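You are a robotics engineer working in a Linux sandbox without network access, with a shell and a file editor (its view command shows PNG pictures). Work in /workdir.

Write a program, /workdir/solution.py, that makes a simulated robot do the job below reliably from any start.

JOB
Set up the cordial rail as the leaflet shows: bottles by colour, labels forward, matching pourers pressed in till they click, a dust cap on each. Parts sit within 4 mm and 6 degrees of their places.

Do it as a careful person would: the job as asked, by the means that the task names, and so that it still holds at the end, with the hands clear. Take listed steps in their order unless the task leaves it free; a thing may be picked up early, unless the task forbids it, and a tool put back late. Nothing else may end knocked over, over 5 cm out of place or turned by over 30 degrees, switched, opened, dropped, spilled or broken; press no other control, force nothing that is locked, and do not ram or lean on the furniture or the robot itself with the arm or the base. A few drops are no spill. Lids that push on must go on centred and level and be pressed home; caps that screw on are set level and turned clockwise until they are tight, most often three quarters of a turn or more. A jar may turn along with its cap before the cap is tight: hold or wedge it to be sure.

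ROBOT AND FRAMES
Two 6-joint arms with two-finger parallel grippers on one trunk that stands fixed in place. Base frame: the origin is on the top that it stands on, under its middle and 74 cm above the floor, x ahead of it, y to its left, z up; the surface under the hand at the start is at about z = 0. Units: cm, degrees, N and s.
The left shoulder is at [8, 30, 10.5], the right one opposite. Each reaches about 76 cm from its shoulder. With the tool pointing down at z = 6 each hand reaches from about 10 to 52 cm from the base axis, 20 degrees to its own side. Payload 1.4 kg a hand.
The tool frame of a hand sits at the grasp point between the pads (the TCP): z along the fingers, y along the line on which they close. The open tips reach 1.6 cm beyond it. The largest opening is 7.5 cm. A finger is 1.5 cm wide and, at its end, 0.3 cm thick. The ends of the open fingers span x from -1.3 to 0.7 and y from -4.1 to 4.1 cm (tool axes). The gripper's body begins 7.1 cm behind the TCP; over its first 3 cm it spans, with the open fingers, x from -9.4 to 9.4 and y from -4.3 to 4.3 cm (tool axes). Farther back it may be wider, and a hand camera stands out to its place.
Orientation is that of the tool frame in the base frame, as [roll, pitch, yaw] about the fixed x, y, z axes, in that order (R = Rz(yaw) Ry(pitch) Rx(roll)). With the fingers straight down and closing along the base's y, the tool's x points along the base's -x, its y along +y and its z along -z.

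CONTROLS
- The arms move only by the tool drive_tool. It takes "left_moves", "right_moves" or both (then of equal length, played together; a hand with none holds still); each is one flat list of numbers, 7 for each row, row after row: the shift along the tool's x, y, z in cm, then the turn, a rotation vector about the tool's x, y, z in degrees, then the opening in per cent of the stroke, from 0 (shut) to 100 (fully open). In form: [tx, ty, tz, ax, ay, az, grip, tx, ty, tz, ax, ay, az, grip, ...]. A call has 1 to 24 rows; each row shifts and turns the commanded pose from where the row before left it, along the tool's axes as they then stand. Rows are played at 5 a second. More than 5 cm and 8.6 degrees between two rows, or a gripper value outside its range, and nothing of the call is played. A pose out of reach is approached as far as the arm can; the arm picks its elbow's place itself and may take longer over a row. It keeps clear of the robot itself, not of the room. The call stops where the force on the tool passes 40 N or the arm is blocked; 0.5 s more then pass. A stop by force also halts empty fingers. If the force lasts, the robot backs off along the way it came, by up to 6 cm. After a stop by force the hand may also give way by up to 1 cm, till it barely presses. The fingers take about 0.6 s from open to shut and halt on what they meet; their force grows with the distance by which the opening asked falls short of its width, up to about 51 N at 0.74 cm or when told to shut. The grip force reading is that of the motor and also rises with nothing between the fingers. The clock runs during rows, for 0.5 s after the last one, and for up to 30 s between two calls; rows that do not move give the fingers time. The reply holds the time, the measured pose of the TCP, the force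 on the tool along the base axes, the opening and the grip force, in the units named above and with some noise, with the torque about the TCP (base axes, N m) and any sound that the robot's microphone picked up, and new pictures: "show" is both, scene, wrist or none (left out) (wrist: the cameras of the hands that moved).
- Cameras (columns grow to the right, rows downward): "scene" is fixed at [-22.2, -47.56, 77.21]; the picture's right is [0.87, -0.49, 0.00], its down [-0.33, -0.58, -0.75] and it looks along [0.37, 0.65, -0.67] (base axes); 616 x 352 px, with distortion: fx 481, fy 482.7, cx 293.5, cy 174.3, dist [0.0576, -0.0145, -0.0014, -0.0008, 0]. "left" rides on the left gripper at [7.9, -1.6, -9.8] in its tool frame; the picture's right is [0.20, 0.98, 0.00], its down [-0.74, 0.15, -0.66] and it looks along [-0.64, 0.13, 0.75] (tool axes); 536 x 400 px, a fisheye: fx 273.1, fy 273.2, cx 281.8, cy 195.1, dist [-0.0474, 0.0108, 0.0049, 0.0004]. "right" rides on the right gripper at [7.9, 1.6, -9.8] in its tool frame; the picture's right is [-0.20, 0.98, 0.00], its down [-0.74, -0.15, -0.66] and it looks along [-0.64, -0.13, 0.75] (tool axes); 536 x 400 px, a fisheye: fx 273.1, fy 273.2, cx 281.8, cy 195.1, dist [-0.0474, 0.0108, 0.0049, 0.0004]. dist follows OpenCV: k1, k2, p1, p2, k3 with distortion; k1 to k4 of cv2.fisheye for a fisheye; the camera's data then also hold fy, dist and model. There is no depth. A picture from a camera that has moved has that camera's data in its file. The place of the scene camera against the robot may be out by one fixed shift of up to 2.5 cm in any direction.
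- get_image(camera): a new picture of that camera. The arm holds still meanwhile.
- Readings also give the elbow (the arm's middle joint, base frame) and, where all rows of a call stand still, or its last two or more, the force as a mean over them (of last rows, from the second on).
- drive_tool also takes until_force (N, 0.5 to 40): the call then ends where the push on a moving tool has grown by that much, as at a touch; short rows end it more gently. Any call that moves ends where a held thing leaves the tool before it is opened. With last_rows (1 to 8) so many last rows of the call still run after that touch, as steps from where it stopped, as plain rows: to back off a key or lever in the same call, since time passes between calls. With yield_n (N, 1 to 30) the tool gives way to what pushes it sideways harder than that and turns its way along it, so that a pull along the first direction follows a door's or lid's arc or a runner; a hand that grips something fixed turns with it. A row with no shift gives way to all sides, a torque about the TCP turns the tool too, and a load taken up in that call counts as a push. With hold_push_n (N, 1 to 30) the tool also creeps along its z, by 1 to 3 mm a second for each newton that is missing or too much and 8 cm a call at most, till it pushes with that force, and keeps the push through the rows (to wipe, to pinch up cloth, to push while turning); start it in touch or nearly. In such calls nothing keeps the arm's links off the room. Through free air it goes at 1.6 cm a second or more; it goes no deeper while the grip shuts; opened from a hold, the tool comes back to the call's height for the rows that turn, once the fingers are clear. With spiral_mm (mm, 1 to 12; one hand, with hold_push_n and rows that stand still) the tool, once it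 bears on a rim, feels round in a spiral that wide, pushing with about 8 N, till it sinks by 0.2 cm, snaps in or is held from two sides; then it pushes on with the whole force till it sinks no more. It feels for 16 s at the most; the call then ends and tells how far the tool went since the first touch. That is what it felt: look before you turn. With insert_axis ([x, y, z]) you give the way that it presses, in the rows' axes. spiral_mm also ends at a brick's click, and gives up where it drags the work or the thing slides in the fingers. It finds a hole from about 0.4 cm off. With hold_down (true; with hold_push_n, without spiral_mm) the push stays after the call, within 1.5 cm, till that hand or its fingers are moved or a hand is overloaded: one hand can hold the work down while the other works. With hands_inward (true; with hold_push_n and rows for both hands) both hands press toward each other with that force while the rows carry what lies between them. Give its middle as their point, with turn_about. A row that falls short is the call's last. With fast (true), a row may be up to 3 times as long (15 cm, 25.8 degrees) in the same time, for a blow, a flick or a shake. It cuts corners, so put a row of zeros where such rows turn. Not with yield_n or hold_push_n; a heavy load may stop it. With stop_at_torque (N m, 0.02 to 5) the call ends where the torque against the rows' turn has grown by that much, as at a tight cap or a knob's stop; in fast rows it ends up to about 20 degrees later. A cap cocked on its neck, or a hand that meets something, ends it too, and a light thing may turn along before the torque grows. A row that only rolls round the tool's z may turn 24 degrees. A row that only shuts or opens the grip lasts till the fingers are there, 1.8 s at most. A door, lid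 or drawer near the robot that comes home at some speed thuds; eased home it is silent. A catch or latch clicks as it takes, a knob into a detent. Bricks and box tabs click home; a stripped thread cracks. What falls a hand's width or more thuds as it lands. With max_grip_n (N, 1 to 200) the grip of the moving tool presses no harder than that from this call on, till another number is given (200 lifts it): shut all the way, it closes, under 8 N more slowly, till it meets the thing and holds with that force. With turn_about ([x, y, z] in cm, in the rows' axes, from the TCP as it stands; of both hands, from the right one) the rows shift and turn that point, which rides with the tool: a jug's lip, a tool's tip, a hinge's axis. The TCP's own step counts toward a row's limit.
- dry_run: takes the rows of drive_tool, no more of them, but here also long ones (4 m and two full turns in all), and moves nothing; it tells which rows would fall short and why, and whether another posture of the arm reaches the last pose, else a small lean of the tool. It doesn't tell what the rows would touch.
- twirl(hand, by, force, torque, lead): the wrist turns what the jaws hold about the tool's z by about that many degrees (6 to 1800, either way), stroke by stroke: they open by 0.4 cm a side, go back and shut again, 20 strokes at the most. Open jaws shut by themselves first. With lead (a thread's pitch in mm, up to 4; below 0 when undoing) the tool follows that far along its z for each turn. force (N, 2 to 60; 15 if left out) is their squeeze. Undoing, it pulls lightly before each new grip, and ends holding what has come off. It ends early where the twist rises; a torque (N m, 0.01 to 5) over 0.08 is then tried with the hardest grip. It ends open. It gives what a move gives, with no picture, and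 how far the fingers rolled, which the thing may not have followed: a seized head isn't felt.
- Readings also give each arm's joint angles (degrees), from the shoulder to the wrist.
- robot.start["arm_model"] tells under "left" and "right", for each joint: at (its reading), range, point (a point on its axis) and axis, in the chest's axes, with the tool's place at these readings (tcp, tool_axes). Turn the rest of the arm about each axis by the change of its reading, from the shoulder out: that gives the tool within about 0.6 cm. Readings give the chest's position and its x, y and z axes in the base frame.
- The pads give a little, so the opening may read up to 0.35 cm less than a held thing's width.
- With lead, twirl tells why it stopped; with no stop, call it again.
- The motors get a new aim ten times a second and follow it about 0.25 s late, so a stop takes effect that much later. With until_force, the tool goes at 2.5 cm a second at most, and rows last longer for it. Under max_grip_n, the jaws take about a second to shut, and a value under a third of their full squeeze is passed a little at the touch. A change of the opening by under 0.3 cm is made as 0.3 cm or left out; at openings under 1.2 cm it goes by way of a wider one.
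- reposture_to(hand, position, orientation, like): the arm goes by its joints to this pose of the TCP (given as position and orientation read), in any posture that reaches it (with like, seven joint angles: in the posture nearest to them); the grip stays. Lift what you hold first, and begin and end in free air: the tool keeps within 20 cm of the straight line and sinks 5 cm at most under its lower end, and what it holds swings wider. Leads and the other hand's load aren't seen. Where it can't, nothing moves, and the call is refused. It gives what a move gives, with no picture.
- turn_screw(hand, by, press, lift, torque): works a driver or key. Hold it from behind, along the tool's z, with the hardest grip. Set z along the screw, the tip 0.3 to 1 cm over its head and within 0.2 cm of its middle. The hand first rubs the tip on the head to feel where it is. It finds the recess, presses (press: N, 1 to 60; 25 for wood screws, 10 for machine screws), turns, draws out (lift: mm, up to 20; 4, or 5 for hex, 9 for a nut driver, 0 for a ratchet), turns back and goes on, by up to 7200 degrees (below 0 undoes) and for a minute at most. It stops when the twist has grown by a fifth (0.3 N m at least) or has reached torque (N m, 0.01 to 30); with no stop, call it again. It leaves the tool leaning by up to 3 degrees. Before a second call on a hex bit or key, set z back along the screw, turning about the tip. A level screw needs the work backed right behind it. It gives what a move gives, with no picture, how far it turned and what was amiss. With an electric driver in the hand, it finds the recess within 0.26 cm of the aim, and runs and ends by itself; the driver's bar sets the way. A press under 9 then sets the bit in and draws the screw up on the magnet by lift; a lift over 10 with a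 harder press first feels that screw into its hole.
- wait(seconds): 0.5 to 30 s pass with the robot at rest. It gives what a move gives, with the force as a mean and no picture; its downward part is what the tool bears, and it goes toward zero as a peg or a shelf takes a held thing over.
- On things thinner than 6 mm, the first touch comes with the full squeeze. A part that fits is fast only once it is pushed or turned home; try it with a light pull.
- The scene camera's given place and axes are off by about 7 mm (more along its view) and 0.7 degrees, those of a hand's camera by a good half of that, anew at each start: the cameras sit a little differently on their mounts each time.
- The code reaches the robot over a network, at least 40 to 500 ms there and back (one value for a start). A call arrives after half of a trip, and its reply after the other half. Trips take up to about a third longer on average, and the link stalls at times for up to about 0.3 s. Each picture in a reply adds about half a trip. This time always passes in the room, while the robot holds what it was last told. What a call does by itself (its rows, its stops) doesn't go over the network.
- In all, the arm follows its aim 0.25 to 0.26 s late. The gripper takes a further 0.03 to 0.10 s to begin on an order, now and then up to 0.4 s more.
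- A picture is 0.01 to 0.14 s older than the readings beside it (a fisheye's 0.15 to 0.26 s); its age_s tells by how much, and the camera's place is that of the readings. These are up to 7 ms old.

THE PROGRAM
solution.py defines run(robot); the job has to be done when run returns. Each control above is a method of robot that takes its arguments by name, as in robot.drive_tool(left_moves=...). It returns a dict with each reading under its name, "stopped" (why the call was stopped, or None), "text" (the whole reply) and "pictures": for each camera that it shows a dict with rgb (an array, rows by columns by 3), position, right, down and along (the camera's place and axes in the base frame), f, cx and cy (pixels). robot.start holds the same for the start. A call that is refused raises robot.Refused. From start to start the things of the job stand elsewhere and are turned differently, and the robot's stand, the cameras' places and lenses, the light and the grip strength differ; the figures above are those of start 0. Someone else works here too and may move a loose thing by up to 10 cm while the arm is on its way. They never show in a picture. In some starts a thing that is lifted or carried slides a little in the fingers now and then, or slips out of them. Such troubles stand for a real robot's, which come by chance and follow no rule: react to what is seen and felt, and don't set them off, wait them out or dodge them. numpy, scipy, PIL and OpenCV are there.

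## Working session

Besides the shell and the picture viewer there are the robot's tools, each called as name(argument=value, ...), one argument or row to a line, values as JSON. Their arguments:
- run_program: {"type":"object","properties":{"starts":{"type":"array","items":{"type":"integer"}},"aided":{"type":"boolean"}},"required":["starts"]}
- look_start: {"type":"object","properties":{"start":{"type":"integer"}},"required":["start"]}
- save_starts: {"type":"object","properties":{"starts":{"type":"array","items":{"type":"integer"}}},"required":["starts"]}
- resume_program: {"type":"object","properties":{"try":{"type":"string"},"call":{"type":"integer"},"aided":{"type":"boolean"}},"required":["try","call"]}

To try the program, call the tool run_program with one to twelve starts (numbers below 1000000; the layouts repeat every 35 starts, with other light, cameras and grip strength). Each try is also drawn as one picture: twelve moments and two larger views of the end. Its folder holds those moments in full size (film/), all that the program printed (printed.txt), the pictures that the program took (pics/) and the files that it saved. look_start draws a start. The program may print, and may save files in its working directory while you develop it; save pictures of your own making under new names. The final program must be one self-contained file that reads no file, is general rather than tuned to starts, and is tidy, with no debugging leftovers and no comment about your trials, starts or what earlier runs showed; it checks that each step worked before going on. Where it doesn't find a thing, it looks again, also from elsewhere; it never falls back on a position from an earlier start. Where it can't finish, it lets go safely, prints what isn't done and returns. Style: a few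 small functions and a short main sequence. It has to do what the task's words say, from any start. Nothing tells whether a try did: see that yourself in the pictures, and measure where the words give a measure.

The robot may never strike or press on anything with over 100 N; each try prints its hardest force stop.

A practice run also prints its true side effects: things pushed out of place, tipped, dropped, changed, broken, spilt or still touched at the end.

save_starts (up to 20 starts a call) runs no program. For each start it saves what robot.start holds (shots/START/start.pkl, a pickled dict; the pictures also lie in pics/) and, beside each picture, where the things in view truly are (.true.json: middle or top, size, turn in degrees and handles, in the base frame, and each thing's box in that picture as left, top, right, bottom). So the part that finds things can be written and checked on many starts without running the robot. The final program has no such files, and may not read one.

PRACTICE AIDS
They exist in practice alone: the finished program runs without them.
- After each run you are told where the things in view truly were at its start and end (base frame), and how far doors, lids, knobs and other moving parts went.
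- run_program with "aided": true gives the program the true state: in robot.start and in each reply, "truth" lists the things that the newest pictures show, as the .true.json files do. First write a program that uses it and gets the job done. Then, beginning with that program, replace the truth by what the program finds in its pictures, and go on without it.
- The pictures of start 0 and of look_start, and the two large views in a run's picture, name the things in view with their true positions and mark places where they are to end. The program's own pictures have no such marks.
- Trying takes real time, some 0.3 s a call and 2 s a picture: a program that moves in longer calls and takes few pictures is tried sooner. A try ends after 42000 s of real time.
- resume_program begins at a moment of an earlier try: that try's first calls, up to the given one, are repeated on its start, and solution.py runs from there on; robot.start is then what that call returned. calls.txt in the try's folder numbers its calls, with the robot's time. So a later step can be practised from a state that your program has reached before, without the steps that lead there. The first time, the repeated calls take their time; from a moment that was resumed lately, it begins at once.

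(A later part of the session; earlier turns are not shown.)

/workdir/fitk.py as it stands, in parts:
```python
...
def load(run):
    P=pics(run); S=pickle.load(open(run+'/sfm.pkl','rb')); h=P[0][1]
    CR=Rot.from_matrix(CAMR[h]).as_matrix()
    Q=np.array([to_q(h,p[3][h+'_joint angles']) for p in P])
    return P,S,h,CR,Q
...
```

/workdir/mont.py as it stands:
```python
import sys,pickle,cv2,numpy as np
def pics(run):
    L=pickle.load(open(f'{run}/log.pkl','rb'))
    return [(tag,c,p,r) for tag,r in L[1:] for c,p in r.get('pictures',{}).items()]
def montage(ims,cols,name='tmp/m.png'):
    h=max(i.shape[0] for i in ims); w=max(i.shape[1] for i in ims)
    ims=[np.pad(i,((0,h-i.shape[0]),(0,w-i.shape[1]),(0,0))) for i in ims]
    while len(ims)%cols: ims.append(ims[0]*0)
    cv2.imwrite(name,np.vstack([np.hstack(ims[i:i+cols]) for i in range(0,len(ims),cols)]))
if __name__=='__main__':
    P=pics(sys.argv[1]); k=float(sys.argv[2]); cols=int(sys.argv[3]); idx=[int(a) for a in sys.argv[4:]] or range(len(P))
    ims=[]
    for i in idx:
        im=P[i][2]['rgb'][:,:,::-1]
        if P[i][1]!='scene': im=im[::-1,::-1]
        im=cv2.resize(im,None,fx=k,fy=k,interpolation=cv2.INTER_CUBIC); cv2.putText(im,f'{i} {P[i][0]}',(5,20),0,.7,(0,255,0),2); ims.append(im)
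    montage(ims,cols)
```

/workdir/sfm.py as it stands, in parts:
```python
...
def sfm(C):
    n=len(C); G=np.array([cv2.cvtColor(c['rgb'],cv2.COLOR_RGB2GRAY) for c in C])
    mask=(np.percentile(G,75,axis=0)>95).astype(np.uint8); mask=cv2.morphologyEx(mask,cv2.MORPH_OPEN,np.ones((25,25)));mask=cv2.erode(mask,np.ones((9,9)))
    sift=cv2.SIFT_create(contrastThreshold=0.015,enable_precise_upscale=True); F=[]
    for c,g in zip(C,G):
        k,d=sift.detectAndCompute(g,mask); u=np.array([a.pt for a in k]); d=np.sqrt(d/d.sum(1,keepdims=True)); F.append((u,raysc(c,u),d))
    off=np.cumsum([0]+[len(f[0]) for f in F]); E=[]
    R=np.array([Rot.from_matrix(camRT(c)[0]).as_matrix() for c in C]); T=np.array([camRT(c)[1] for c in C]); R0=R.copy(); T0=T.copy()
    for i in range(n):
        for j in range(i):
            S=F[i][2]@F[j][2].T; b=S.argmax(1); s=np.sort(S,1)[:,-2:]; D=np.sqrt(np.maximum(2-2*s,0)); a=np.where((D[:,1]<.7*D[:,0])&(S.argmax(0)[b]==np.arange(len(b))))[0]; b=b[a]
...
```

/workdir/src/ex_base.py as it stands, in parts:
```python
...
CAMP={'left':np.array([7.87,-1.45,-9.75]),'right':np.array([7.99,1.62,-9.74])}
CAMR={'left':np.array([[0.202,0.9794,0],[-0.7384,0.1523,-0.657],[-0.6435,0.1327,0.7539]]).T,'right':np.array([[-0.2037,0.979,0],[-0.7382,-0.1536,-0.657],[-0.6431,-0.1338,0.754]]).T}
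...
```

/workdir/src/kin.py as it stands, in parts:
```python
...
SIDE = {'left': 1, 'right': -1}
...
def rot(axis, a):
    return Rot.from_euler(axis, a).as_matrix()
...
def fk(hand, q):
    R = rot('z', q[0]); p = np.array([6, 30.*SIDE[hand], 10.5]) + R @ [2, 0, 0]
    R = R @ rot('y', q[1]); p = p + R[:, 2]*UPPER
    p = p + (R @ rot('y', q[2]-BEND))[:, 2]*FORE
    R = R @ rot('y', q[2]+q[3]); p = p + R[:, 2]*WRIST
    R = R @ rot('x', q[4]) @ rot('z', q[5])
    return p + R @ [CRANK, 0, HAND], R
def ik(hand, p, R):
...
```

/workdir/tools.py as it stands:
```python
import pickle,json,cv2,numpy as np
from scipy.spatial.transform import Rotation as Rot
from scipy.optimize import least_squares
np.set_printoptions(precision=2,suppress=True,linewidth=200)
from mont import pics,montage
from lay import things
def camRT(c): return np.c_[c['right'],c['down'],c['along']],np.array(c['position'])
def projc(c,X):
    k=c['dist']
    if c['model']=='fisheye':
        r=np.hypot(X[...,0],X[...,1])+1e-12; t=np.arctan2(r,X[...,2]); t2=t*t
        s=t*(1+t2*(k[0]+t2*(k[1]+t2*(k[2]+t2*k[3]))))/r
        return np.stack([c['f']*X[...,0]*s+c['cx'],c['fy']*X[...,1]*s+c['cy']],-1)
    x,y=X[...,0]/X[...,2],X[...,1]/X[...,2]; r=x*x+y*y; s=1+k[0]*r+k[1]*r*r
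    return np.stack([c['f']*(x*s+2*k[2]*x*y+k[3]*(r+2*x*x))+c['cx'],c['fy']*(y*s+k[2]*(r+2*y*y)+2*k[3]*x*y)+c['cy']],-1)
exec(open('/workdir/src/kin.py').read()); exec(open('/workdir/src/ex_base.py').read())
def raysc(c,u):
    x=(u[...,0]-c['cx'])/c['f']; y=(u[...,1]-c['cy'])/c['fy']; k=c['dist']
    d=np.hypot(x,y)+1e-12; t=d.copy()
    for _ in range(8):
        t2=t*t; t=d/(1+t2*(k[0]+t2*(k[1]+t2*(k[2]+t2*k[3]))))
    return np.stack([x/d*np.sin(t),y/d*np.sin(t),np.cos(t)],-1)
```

```bash
cd /workdir; head -2 runs/007_start2/printed.txt | cut -c1-520; python3 - <<'E'
from tools import *
L=pickle.load(open('runs/007_start2/log.pkl','rb'))
def qr(h,r): return ik(h,np.array(r[h+'_position']),Rot.from_euler('xyz',r[h+'_orientation'],degrees=True).as_matrix())
def jac(h,q):
    p,R=fk(h,q); J=[]
    for j in range(6):
        p2,R2=fk(h,q+np.eye(6)[j]*1e-5); J.append(np.r_[(p2-p)/100,Rot.from_matrix(R2@R.T).as_rotvec()]/1e-5)
    return np.array(J).T
S=[(t,r) for t,r in L if isinstance(t,tuple)]
for j in range(6):
    s=[(t,r) for t,r in S if t[0]==f'j{j}']; q0=s[1][0][2][j]
    print(j,np.degrees([qr('right',r)[j]-q0 for t,r in s]).round(2), 'others', np.degrees(qr('right',s[-1][1])-s[-1][0][2]))
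for t,r in S:
    if t[0].startswith('press') :
        q=qr('right',r); W=np.r_[r.get('right_mean force',r['right_force']),r['right_ft_torque']]
        if t[0]!='press40' or abs(W[2])>8: print(t[0][5:],fk('right',t[2])[0][2].round(1),r['right_position'],W[:3].round(1),'dq',np.degrees(q-t[2]).round(1),'tau',jac('right',q).T@W)
for t,r in L:
    if t=='grip': print(r['right_finger_gap'],r['right_grasp_force'])
E
python3 mont.py runs/007_start2 0.9 4
```

```text
{'stopped': None, 'text': 'right hand would fall short: row 1 (row 1: joint 4 at its end (1 is at the shoulder); short by 27.4 cm and 0.0 degrees; no clear posture reaches the last pose from here)', 'right hand would fall short': 'row 1 (row 1: joint 4 at its end (1 is at the shoulder); short by 27.4 cm and 0.0 degrees; no clear posture reaches the last pose from here)', 'truth': [{'name': 'cherry cordial bottle', 'centre': [47.6, 41.9, 8.3], 'size': [5.2, 5.2, 16.5], 'yaw': 17.0, 'tilt': 0, 'foot_top_z': [0.0, 16.
{'stopped': None, 'text': 'every row is in reach', 'every row is in reach': '', 'truth': [{'name': 'cherry cordial bottle', 'centre': [47.6, 41.9, 8.3], 'size': [5.2, 5.2, 16.5], 'yaw': 17.0, 'tilt': 0, 'foot_top_z': [0.0, 16.5]}, {'name': 'black dust cap', 'centre': [23.9, -22.4, 3.4], 'size': [1.8, 1.8, 5.2], 'yaw': -92.0, 'tilt': 0, 'foot_top_z': [0.8, 6.0]}, {'name': 'lemon cordial bottle', 'centre': [22.6, 11.3, 8.3], 'size': [5.2, 5.2, 16.5], 'yaw': -112.0, 'tilt': 0, 'foot_top_z': [0.0, 16.5]}, {'name': 'bla
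0 [ 4.66  0.16 -4.69 -0.63 -0.11  0.29  0.66  0.69  0.6   0.43  0.45  0.3   0.04 -0.32 -0.34 -0.76] others [ 0.44  0.59 -0.31  0.42 -0.16 -0.38]
1 [ 4.26  1.07 -4.6  -0.35 -0.35 -0.05 -0.05  0.28  0.31  0.3   0.3   0.33  0.33  0.35  0.34 -0.24] others [-0.4   0.96 -0.18  0.21 -0.13 -0.33]
2 [ 3.81  0.95 -4.15 -1.   -0.49 -0.04 -0.    0.31  0.31  0.25  0.25  0.21  0.18  0.18  0.11 -0.27] others [-0.32 -0.17  0.93  0.14 -0.14 -0.34]
3 [ 3.94  1.32 -3.84 -1.03 -0.41 -0.17 -0.15 -0.02  0.33  0.3   0.33  0.21  0.19  0.12  0.1  -0.17] others [-0.41 -0.15 -0.28  1.03 -0.24 -0.33]
4 [ 4.25  0.88 -4.   -0.57 -0.42 -0.22 -0.02  0.64  0.58  0.59  0.49  0.4   0.29 -0.22 -0.2  -0.68] others [-0.3  -0.15 -0.27 -0.17  0.52 -0.24]
5 [ 4.12  0.9  -4.17 -0.8  -0.58  0.07  0.24  0.31  0.4   0.4   0.35  0.25  0.24 -0.16 -0.18 -0.63] others [-0.28 -0.23 -0.16 -0.31 -0.25  0.57]
10 4.0 [32.27, -54.08, 4.69] [0.5 0.2 0.9] dq [ 0.3 -0.7 -0.7  0.4  0.4  0.6] tau [ 0.13 -0.31 -0.27 -0.03 -0.06  0.06]
10 3.0 [32.35, -54.18, 3.98] [0.3 0.2 0.8] dq [ 0.3 -1.1 -0.8  0.5  0.4  0.5] tau [ 0.06 -0.26 -0.21 -0.01 -0.02  0.08]
10 2.0 [32.33, -54.16, 2.89] [ 0.4 -0.   1.2] dq [ 0.3 -1.1 -0.6  0.4  0.4  0.5] tau [ 0.06 -0.44 -0.4  -0.08  0.01  0.02]
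10 1.5 [32.4, -54.24, 2.46] [ 0.4 -0.   1.1] dq [ 0.3 -1.1 -0.8  0.3  0.4  0.5] tau [ 0.06 -0.39 -0.36 -0.07  0.    0.02]
10 1.0 [32.29, -54.15, 1.94] [ 0.3 -0.1  2.1] dq [ 0.3 -1.2 -0.5  0.4  0.4  0.5] tau [-0.02 -0.68 -0.56 -0.03  0.03  0.07]
10 0.5 [32.29, -54.15, 1.89] [-0.1  0.1  4.5] dq [ 0.3 -1.6 -1.1  1.4  0.4  0.5] tau [-0.03 -1.42 -0.95  0.1   0.04  0.02]
10 0.0 [32.31, -54.18, 1.87] [-0.1  0.1  8.4] dq [ 0.2 -2.  -1.8  2.4  0.4  0.5] tau [-0.04 -2.74 -1.89  0.09  0.03  0.04]
10 -0.5 [32.31, -54.19, 1.83] [ 0.  -0.2 12.5] dq [ 0.2 -2.4 -2.3  3.4  0.4  0.4] tau [-0.06 -4.04 -2.86  0.1   0.04  0.01]
10 -1.0 [32.3, -54.18, 1.78] [ 0.3 -0.4 16. ] dq [ 0.2 -2.8 -2.8  4.3  0.4  0.4] tau [-0.04 -5.21 -3.78  0.03  0.05  0.01]
10 -2.0 [32.3, -54.18, 1.72] [-1.  -0.1 20.7] dq [ 0.2 -4.  -3.4  5.8  0.4  0.4] tau [-0.27 -6.65 -4.49  0.33  0.14 -0.04]
10 -3.0 [32.27, -54.21, 1.65] [-1.6  1.3 25.7] dq [ 0.1 -5.3 -3.9  7.3  0.3  0.4] tau [-0.05 -8.12 -5.16  0.7   0.08 -0.02]
10 -4.0 [32.17, -54.07, 1.41] [-2.5  1.4 30.1] dq [ 0.2 -6.4 -4.3  8.9  0.4  0.4] tau [-0.27 -9.45 -5.89  0.9   0.12  0.01]
10 -3.0 [32.27, -54.17, 1.64] [-2.4  1.4 26.2] dq [ 0.2 -5.5 -3.6  7.   0.3  0.4] tau [-0.22 -8.34 -5.2   0.72  0.14 -0.01]
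10 -2.0 [32.25, -54.19, 1.7] [-1.4  1.1 21.6] dq [ 0.1 -4.5 -2.7  5.1  0.3  0.5] tau [-0.05 -6.87 -4.39  0.55  0.09 -0.02]
10 -1.0 [32.27, -54.16, 1.8] [-1.9  1.8 16.8] dq [ 0.2 -3.6 -1.7  3.2  0.3  0.5] tau [-0.05 -5.26 -3.04  0.68  0.05  0.04]
10 0.0 [32.27, -54.16, 1.88] [-2.1  2.2  9.6] dq [ 0.2 -2.7 -0.7  1.3  0.3  0.5] tau [ 0.09 -2.85 -1.21  0.78 -0.02 -0.  ]
10 1.0 [32.27, -54.14, 1.95] [-1.9  2.2  3.6] dq [ 0.2 -1.5 -0.1  0.   0.4  0.5] tau [ 0.11 -0.97  0.1   0.71 -0.02  0.04]
10 2.0 [31.97, -53.84, 2.05] [-1.8  2.3 -0.7] dq [ 0.3 -0.7  0.8 -0.6  0.4  0.5] tau [ 0.12  0.46  1.11  0.69 -0.04  0.07]
10 4.0 [31.9, -53.74, 3.38] [-0.6  1.4 -1. ] dq [ 0.3  0.6  0.7 -0.5  0.3  0.4] tau [ 0.19  0.38  0.62  0.29 -0.07  0.05]
10 10.0 [32.15, -53.89, 9.03] [ 0.1  0.7 -1.1] dq [ 0.4  1.4  0.3 -0.5  0.4  0.5] tau [ 0.19  0.34  0.34  0.06 -0.07  0.05]
45 4.0 [32.19, -54.15, 4.44] [0.5 0.1 1. ] dq [ 0.3 -0.1 -1.   0.9  0.6 -0.1] tau [ 0.15 -0.31 -0.41 -0.16 -0.05  0.01]
45 3.0 [32.32, -54.25, 3.63] [0.  0.1 1.4] dq [ 0.4 -0.2 -1.2  1.   0.7 -0. ] tau [ 0.03 -0.47 -0.47 -0.19 -0.03  0.01]
45 2.0 [32.32, -54.26, 3.09] [-4.1  3.  10.2] dq [ 0.4 -1.  -1.8  2.3  0.7 -0. ] tau [-0.19 -2.92 -1.72 -0.25  0.03 -0.02]
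45 1.5 [32.29, -54.25, 3.05] [-6.5  4.8 14. ] dq [ 0.3 -1.9 -1.9  3.   0.5 -0.1] tau [-0.33 -3.9  -1.99 -0.15  0.07  0.  ]
45 1.0 [32.25, -54.25, 2.99] [-8.8  7.6 18.6] dq [ 0.3 -2.8 -2.2  4.1  0.6 -0.1] tau [-0.19 -5.15 -2.36 -0.07  0.01  0.04]
45 0.5 [32.41, -54.39, 2.97] [-10.8   9.   21.2] dq [ 0.3 -3.7 -2.   3.5  0.5 -0.1] tau [-0.29 -5.88 -2.46 -0.07  0.03  0.01]
45 -0.0 [32.79, -54.72, 2.96] [-10.6   8.6  21.2] dq [ 0.2 -3.9 -2.2  2.7  0.3 -0.2] tau [-0.31 -6.01 -2.65 -0.29  0.01  0.  ]
45 -0.5 [33.12, -54.99, 2.84] [-11.    9.4  22. ] dq [ 0.3 -4.1 -2.2  1.7  0.3 -0.1] tau [-0.21 -6.29 -2.62 -0.38 -0.07  0.04]
45 -1.0 [33.45, -55.23, 2.72] [-11.2   9.1  22.1] dq [ 0.3 -4.3 -2.2  0.7  0.1 -0.1] tau [-0.34 -6.44 -2.71 -0.57  0.01  0.  ]
45 -2.0 [34.06, -55.81, 2.56] [-13.5  10.7  25.2] dq [ 0.2 -4.7 -2.5 -1.  -0.  -0.1] tau [-0.43 -7.52 -2.9  -0.87 -0.05 -0.  ]
45 -3.0 [34.79, -55.99, 3.28] [-16.6  13.6  30.3] dq [ 0.4 -7.1 -3.1 -0.4 -0.7  0.7] tau [-0.42 -9.56 -3.78 -1.49 -0.13  0.06]
45 -4.0 [35.09, -56.34, 3.25] [-4.6  3.9  8.3] dq [ 0.4 -8.5 -3.7  0.5 -0.6  0.6] tau [-0.07 -2.59 -0.94 -0.37 -0.08  0.05]
45 -3.0 [35.16, -56.39, 3.38] [ 0.7 -0.2  2. ] dq [ 0.4 -6.2 -3.1 -2.6 -0.6  0.6] tau [ 0.18 -0.77 -0.91 -0.44 -0.13  0.02]
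45 -2.0 [34.54, -55.83, 3.4] [ 0.5 -0.4 -1. ] dq [ 0.4 -5.7 -2.4 -2.  -0.4  0.6] tau [ 0.02  0.31  0.14  0.04 -0.01  0.01]
45 -1.0 [33.9, -55.23, 3.46] [ 0.   0.  -1.7] dq [ 0.4 -5.3 -1.6 -1.1 -0.4  0.6] tau [ 0.03  0.6   0.61  0.27 -0.03  0.02]
45 -0.0 [33.78, -55.16, 4.42] [ 0.2  0.3 -1.6] dq [ 0.3 -5.2 -1.5 -1.2 -0.5  0.6] tau [ 0.09  0.5   0.53  0.21 -0.02  0.05]
45 1.0 [33.67, -55.05, 5.38] [-0.1  0.  -2. ] dq [ 0.4 -5.2 -1.5 -1.2 -0.5  0.6] tau [-0.    0.69  0.77  0.33  0.01 -0.01]
45 2.0 [33.61, -54.97, 6.43] [-0.   0.7 -2.1] dq [ 0.4 -5.2 -1.6 -1.1 -0.5  0.6] tau [ 0.18  0.73  0.93  0.41 -0.07  0.05]
45 4.0 [33.42, -54.78, 8.42] [ 0.3  0.4 -1.8] dq [ 0.5 -5.3 -1.4 -1.4 -0.3  0.6] tau [ 0.18  0.58  0.67  0.26 -0.08  0.03]
45 10.0 [32.97, -54.27, 14.75] [-0.2  0.4 -1.4] dq [ 0.6 -5.8 -1.3 -1.7 -0.2  0.7] tau [ 0.04  0.42  0.64  0.28 -0.02  0.04]
7.49 0.0
4.48 0.0
2.32 0.0
0.8 0.0
0.0 40.6
```

View /workdir/tmp/m.png

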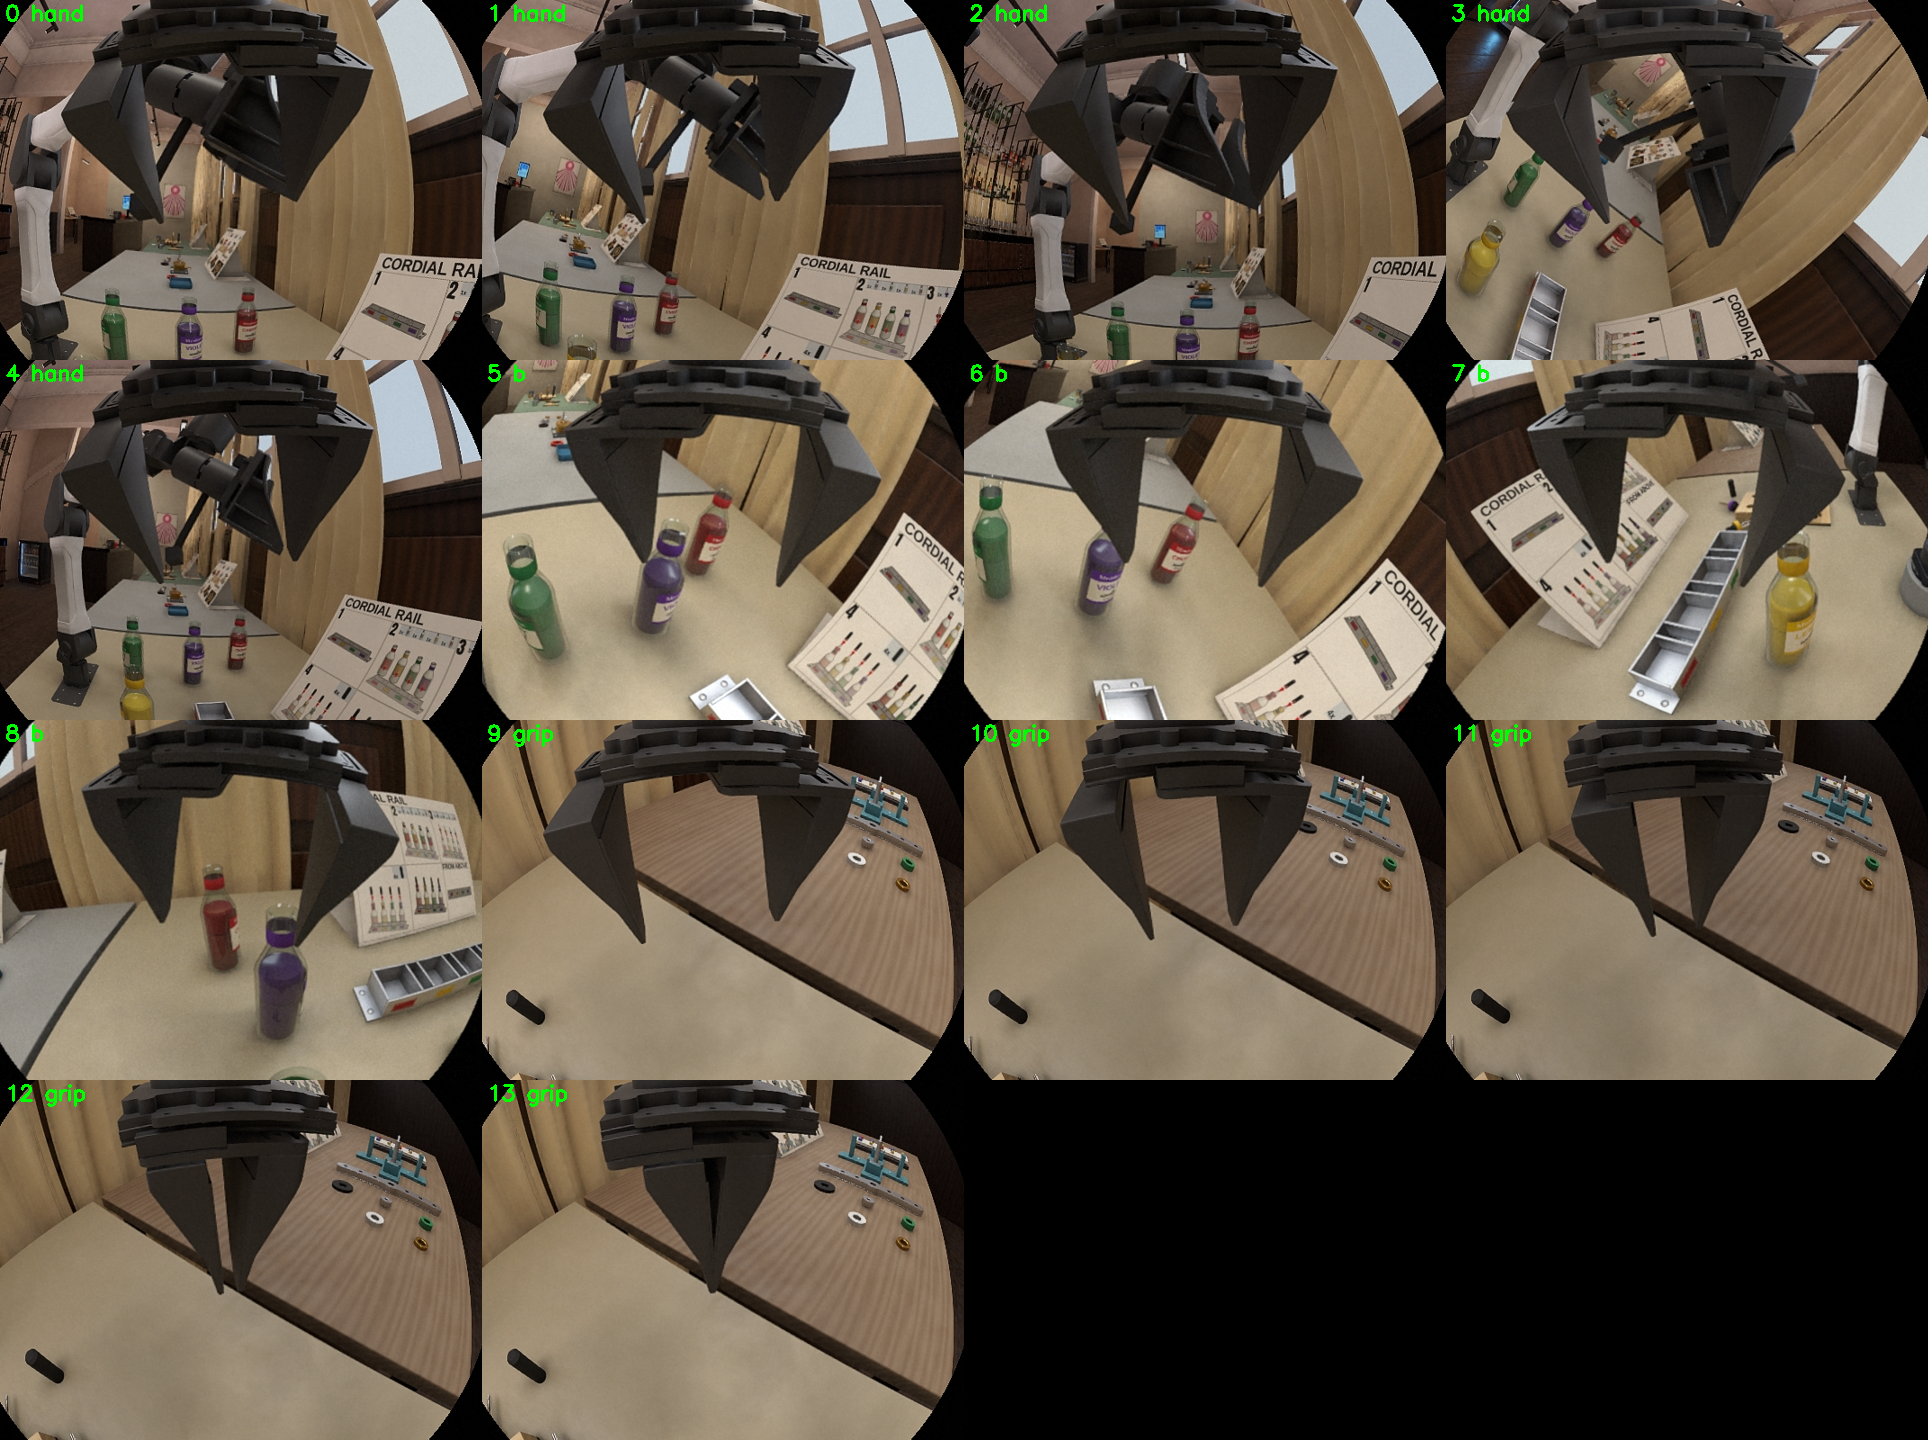

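```bash
cd /workdir
cat > cal0.py <<'E'
from tools import *
import time
def qr(h,r): return ik(h,np.array(r[h+'_position'])+[0,0,.03],Rot.from_euler('xyz',r[h+'_orientation'],degrees=True).as_matrix())
def feats(c,mask):
    g=cv2.cvtColor(c['rgb'],cv2.COLOR_RGB2GRAY)
    k,d=cv2.SIFT_create(contrastThreshold=0.02,enable_precise_upscale=True).detectAndCompute(g,mask); u=np.array([a.pt for a in k]); return raysc(c,u),np.sqrt(d/d.sum(1,keepdims=True))
def calib(P):
    F=[]; masks={}
    for h in SIDE:
        m=np.ones((400,536),np.uint8); poly=np.array([[205,160],[105,315],[150,400],[440,400],[478,260],[352,130],[335,150],[365,315],[235,300],[220,170]])
        if h=='left': poly=np.array([[200,140],[80,250],[120,400],[400,400],[445,320],[350,165],[330,180],[320,310],[190,315],[215,160]])
        cv2.fillPoly(m,[poly],0); yy,xx=np.mgrid[:400,:536]; m[np.hypot(xx-281.8,yy-195.1)>285]=0; masks[h]=m
    F=[feats(p[2],masks[p[1]]) for p in P]; M=[]
    for i in range(len(P)):
        for j in range(i):
            S=F[i][1]@F[j][1].T; b=S.argmax(1); s=np.partition(S,-2,1)[:,-2:]; a=np.where((1-s[:,1]<.5*(1-s[:,0]))&(S.argmax(0)[b]==np.arange(len(b))))[0]; b=b[a]
            k=np.einsum('ij,ij->i',F[i][0][a],F[j][0][b])<np.cos(.01); a,b=a[k],b[k]
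            if len(a)>=10: M.append(np.c_[a*0+i,a*0+j,F[i][0][a],F[j][0][b]][::len(a)//60+1])
    M=np.vstack(M); I,J=M[:,:2].T.astype(int); Q=[qr(p[1],p[3]) for p in P]
    def cams(x):
        R=[];T=[]
        for p,q in zip(P,Q):
            h=p[1]; y=x[:12] if h=='left' else x[12:]; t,r=fk(h,q+y[:6]); R.append(r@Rot.from_matrix(CAMR[h]).as_matrix()@Rot.from_rotvec(y[6:9]).as_matrix()); T.append(t+r@(CAMP[h]+y[9:]))
        return np.array(R),np.array(T)
    sig=np.tile(np.r_[np.radians([.7,.7,.7,4,4,4,.3,.3,.3]),.3,.3,.3],2)
    def err(x):
        R,T=cams(x); a=np.einsum('nij,nj->ni',R[I],M[:,2:5]); b=np.einsum('nij,nj->ni',R[J],M[:,5:]); t=T[I]-T[J]; ta=np.cross(t,a); tb=np.cross(t,b)
        return 273*(ta*b).sum(1)/np.sqrt((ta**2+tb**2).sum(1)+1e-3)
    x=np.zeros(24)
    for sc in (15,6,2.5,1):
        def f(z): e=err(z*sig)/sc; return np.r_[e/np.sqrt(1+e*e)*.4,z]
        x=least_squares(f,x/sig,max_nfev=15).x*sig
    e=err(x); print(len(e),'med',np.median(abs(e)),[(np.degrees(y[:9]),y[9:]) for y in (x[:12],x[12:])])
    return x,cams(x)
if __name__=='__main__':
    P=pics('runs/005_start2')[:15]+pics('runs/007_start2')+pics('runs/006_start2')[25:50]
    t=time.time(); x,(R,T)=calib(P); print(time.time()-t)
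    pickle.dump((P,x,R,T),open('tmp/cal2.pkl','wb'))
E
OMP_NUM_THREADS=1 python3 cal0.py; cat > ov.py <<'E'
from cal0 import *
P,X,R,T=pickle.load(open('tmp/cal2.pkl','rb'))
def view(i,at,half,n=480,up=(0,0,1)):
    a=at-T[i]; d=np.linalg.norm(a); a/=d; r=np.cross(a,up); r/=np.linalg.norm(r); dn=np.cross(a,r); f=n/2/half*d
    yy,xx=np.mgrid[:n,:n]; W=a+((xx-n/2)[...,None]*r+(yy-n/2)[...,None]*dn)/f
    u=projc(P[i][2],W@R[i]).astype(np.float32); im=cv2.remap(P[i][2]['rgb'][:,:,::-1],u[...,0],u[...,1],cv2.INTER_CUBIC)
    im=(255*(im/255.)**.7).astype(np.uint8); cv2.putText(im,str(i),(5,20),0,.6,(0,255,0),1)
    def pr(Y): Y=(np.array(Y)-T[i])@np.c_[r,dn,a]; return Y[...,:2]/Y[...,2:]*f+n/2
    return im,pr
def ortho(i,o,ax,ay,xr,yr,k,step=1):
    xs=np.arange(xr[0],xr[1],1/k); ys=np.arange(yr[1],yr[0],-1/k); W=o+xs[None,:,None]*np.array(ax)+ys[:,None,None]*np.array(ay)
    u=projc(P[i][2],(W-T[i])@R[i]).astype(np.float32); im=cv2.remap(P[i][2]['rgb'][:,:,::-1],u[...,0],u[...,1],cv2.INTER_CUBIC); im=(255*(im/255.)**.7).astype(np.uint8)
    for x in np.arange(np.ceil(xr[0]/step)*step,xr[1],step):
        cv2.putText(im,f'{x:g}',(int((x-xr[0])*k)-5,10),0,.35,(255,0,0),1)
        for y in np.arange(np.ceil(yr[0]/step)*step,yr[1],step):
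            cv2.circle(im,(round((x-xr[0])*k),round((yr[1]-y)*k)),1,(255,255,0),-1); cv2.putText(im,f'{y:g}',(0,int((yr[1]-y)*k)+3),0,.35,(255,0,0),1)
    return im
def line(im,pr,pts,c=(255,255,0),closed=False): cv2.polylines(im,[(pr(pts)*16).round().astype(np.int32)],closed,c,1,cv2.LINE_AA,4)
E
python3 - <<'E'
from ov import *
Z=rot('z',np.radians(-2))
ims=[ortho(i,np.array([27.3,-25.5,3.]),-Z[:,1],Z[:,0],(-8,8),(-12,12),28,2) for i in (7,10,12)]+[ortho(12,np.array([27.3,-25.5,.8]),-Z[:,1],Z[:,0],(-8,8),(-12,12),28,2)]
a=np.hstack(ims)
b=ortho(5,np.array([35,3,3.5]),[0,-1,0],[1,0,0],(-22.4,22.4),(-6,6),40)
montage([a,b],1)
E
```

```text
27865 med 1.208438742395527 [(array([-2.48,  1.46, -1.1 , -3.28,  1.46, -0.92,  0.09, -0.08, -0.06]), array([ 0.12, -0.06, -0.86])), (array([-3.83,  1.11, -0.27,  4.9 , -1.98,  0.78, -0.01, -0.07, -0.09]), array([ 0.21,  0.14, -0.36]))]
18.546606063842773
```

View /workdir/tmp/m.png

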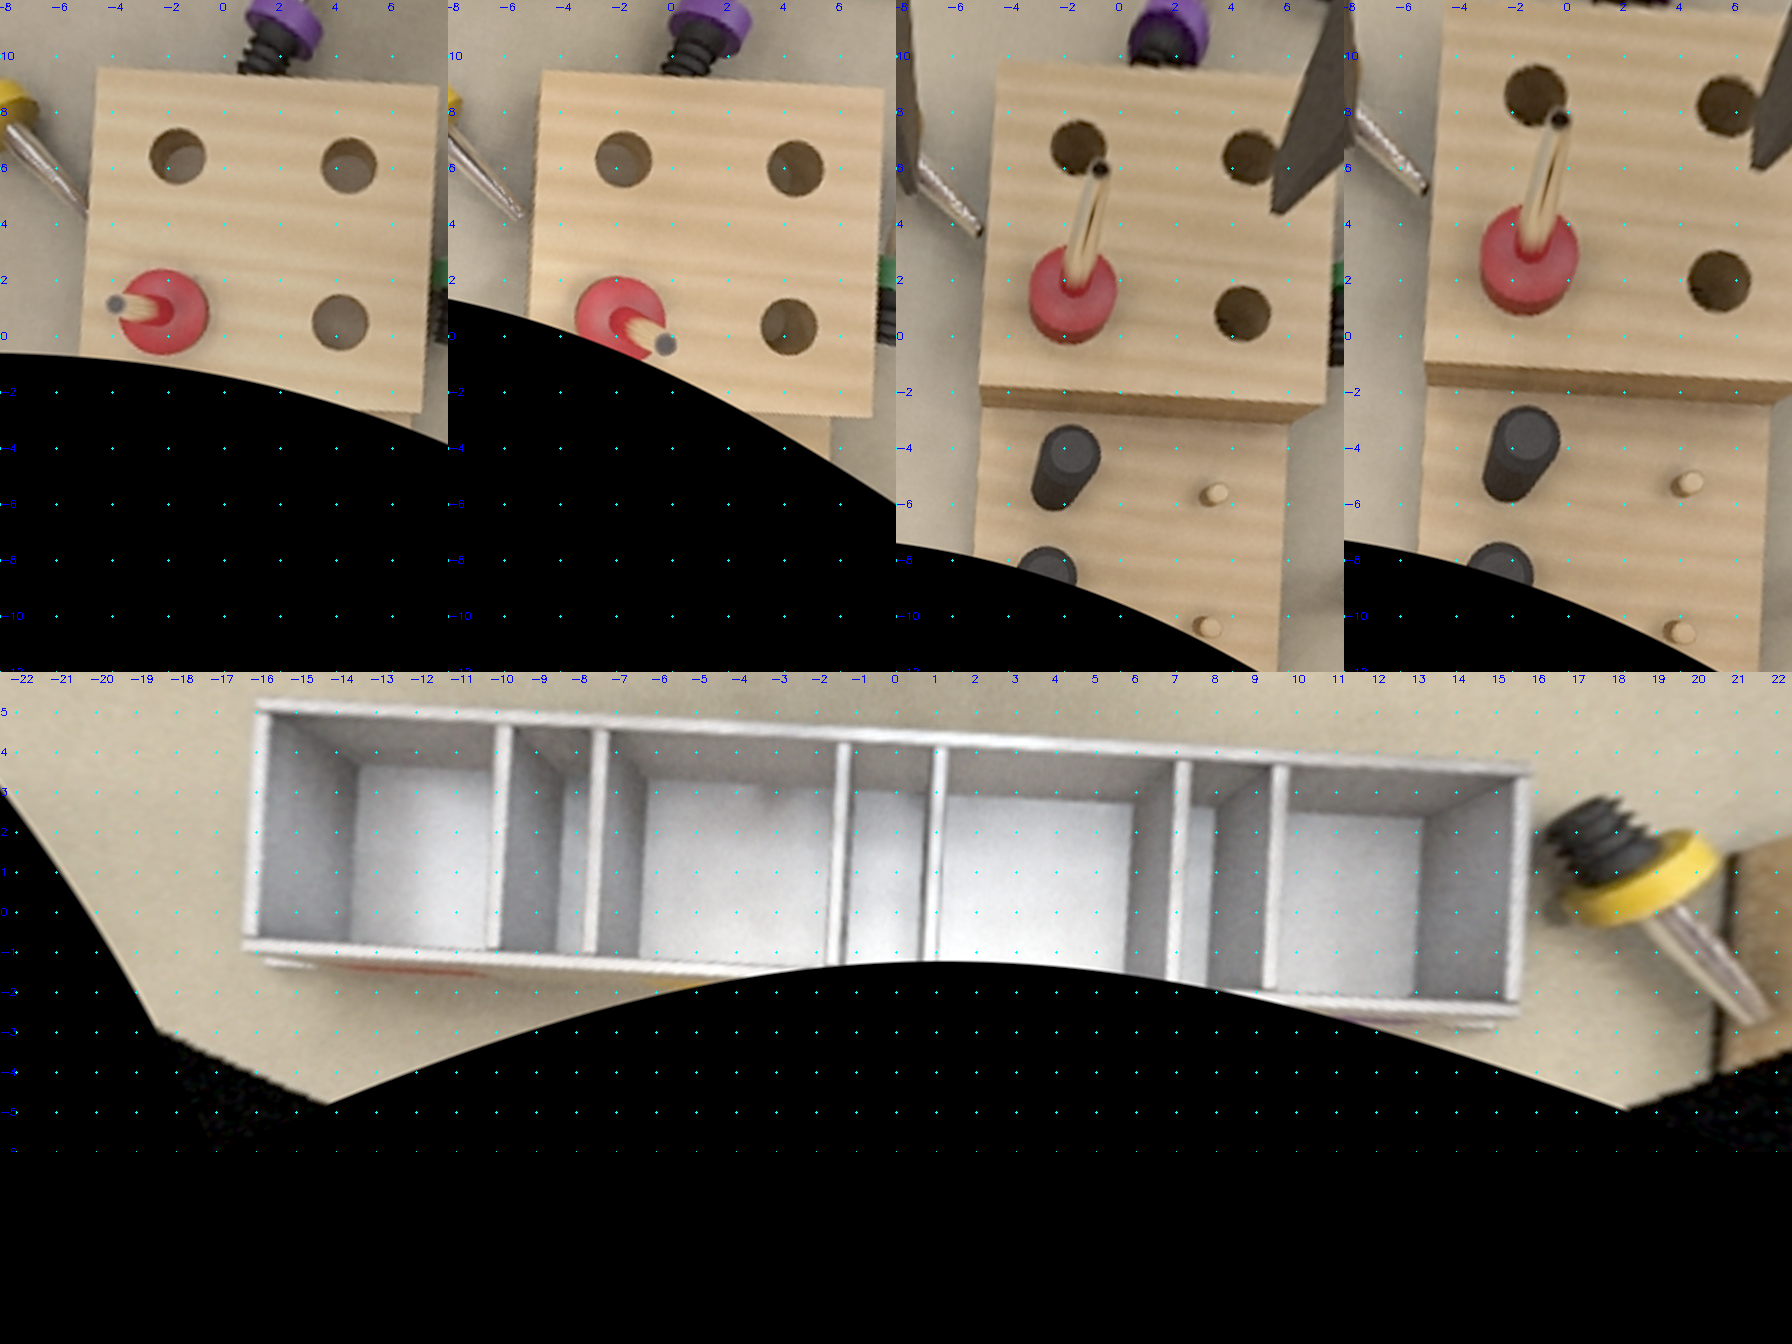

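```bash
cd /workdir; cat > anch.py <<'E'
from tools import *
import sfm
P=pics('runs/005_start2')[:15]+pics('runs/007_start2')[:9]+pics('runs/006_start2')[24:65]
S=sfm.sfm([p[2] for p in P]); pickle.dump((P,S),open('tmp/sfm2.pkl','wb')); pickle.dump((P,None,S['R'],S['T']),open('tmp/cal2.pkl','wb'))
E
sed -i 's/np.percentile(G,75,axis=0)>95/np.percentile(G,75,axis=0)>105/' sfm.py; python3 anch.py; python3 - <<'E'
from ov import *
Z=rot('z',np.radians(-2))
ims=[ortho(i,np.array([27.3,-25.5,3.]),-Z[:,1],Z[:,0],(-8,8),(-3,13),28,2) for i in (7,10,12,24)]
a=np.hstack(ims)
Z=rot('z',np.radians(6))
b=np.vstack([ortho(i,np.array([60.1,-1.5,0]),-Z[:,1],Z[:,0],(-25.6,25.6),(-13,-7),35) for i in (5,24)])
ims=[]
for i,c in ((5,(34.2,34.7)),(8,(34.2,34.7)),(7,(22.6,11.3)),(3,(22.6,11.3))):
    im,pr=view(i+15,np.array([*c,8.]),11,448); line(im,pr,[[*c,0],[*c,16.5]]); ims.append(im)
montage([a,b,np.hstack(ims)],1)
E
```

```text
pts 1138 obs 12976 med 0.4962962665692394 inl [ 32 126 129  56  36  15  84 100  24  50  65  26 127 162  67  86 154  48  74 135 112  59  66  61 138 148 152 142 234  87 159 129 134 110 156  60 105  54 174 124 103 175 175 139 210 130 236 162 110
 204 124 110  91 147 124 179  84 158 137 233 107 100 130 103 179]
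```

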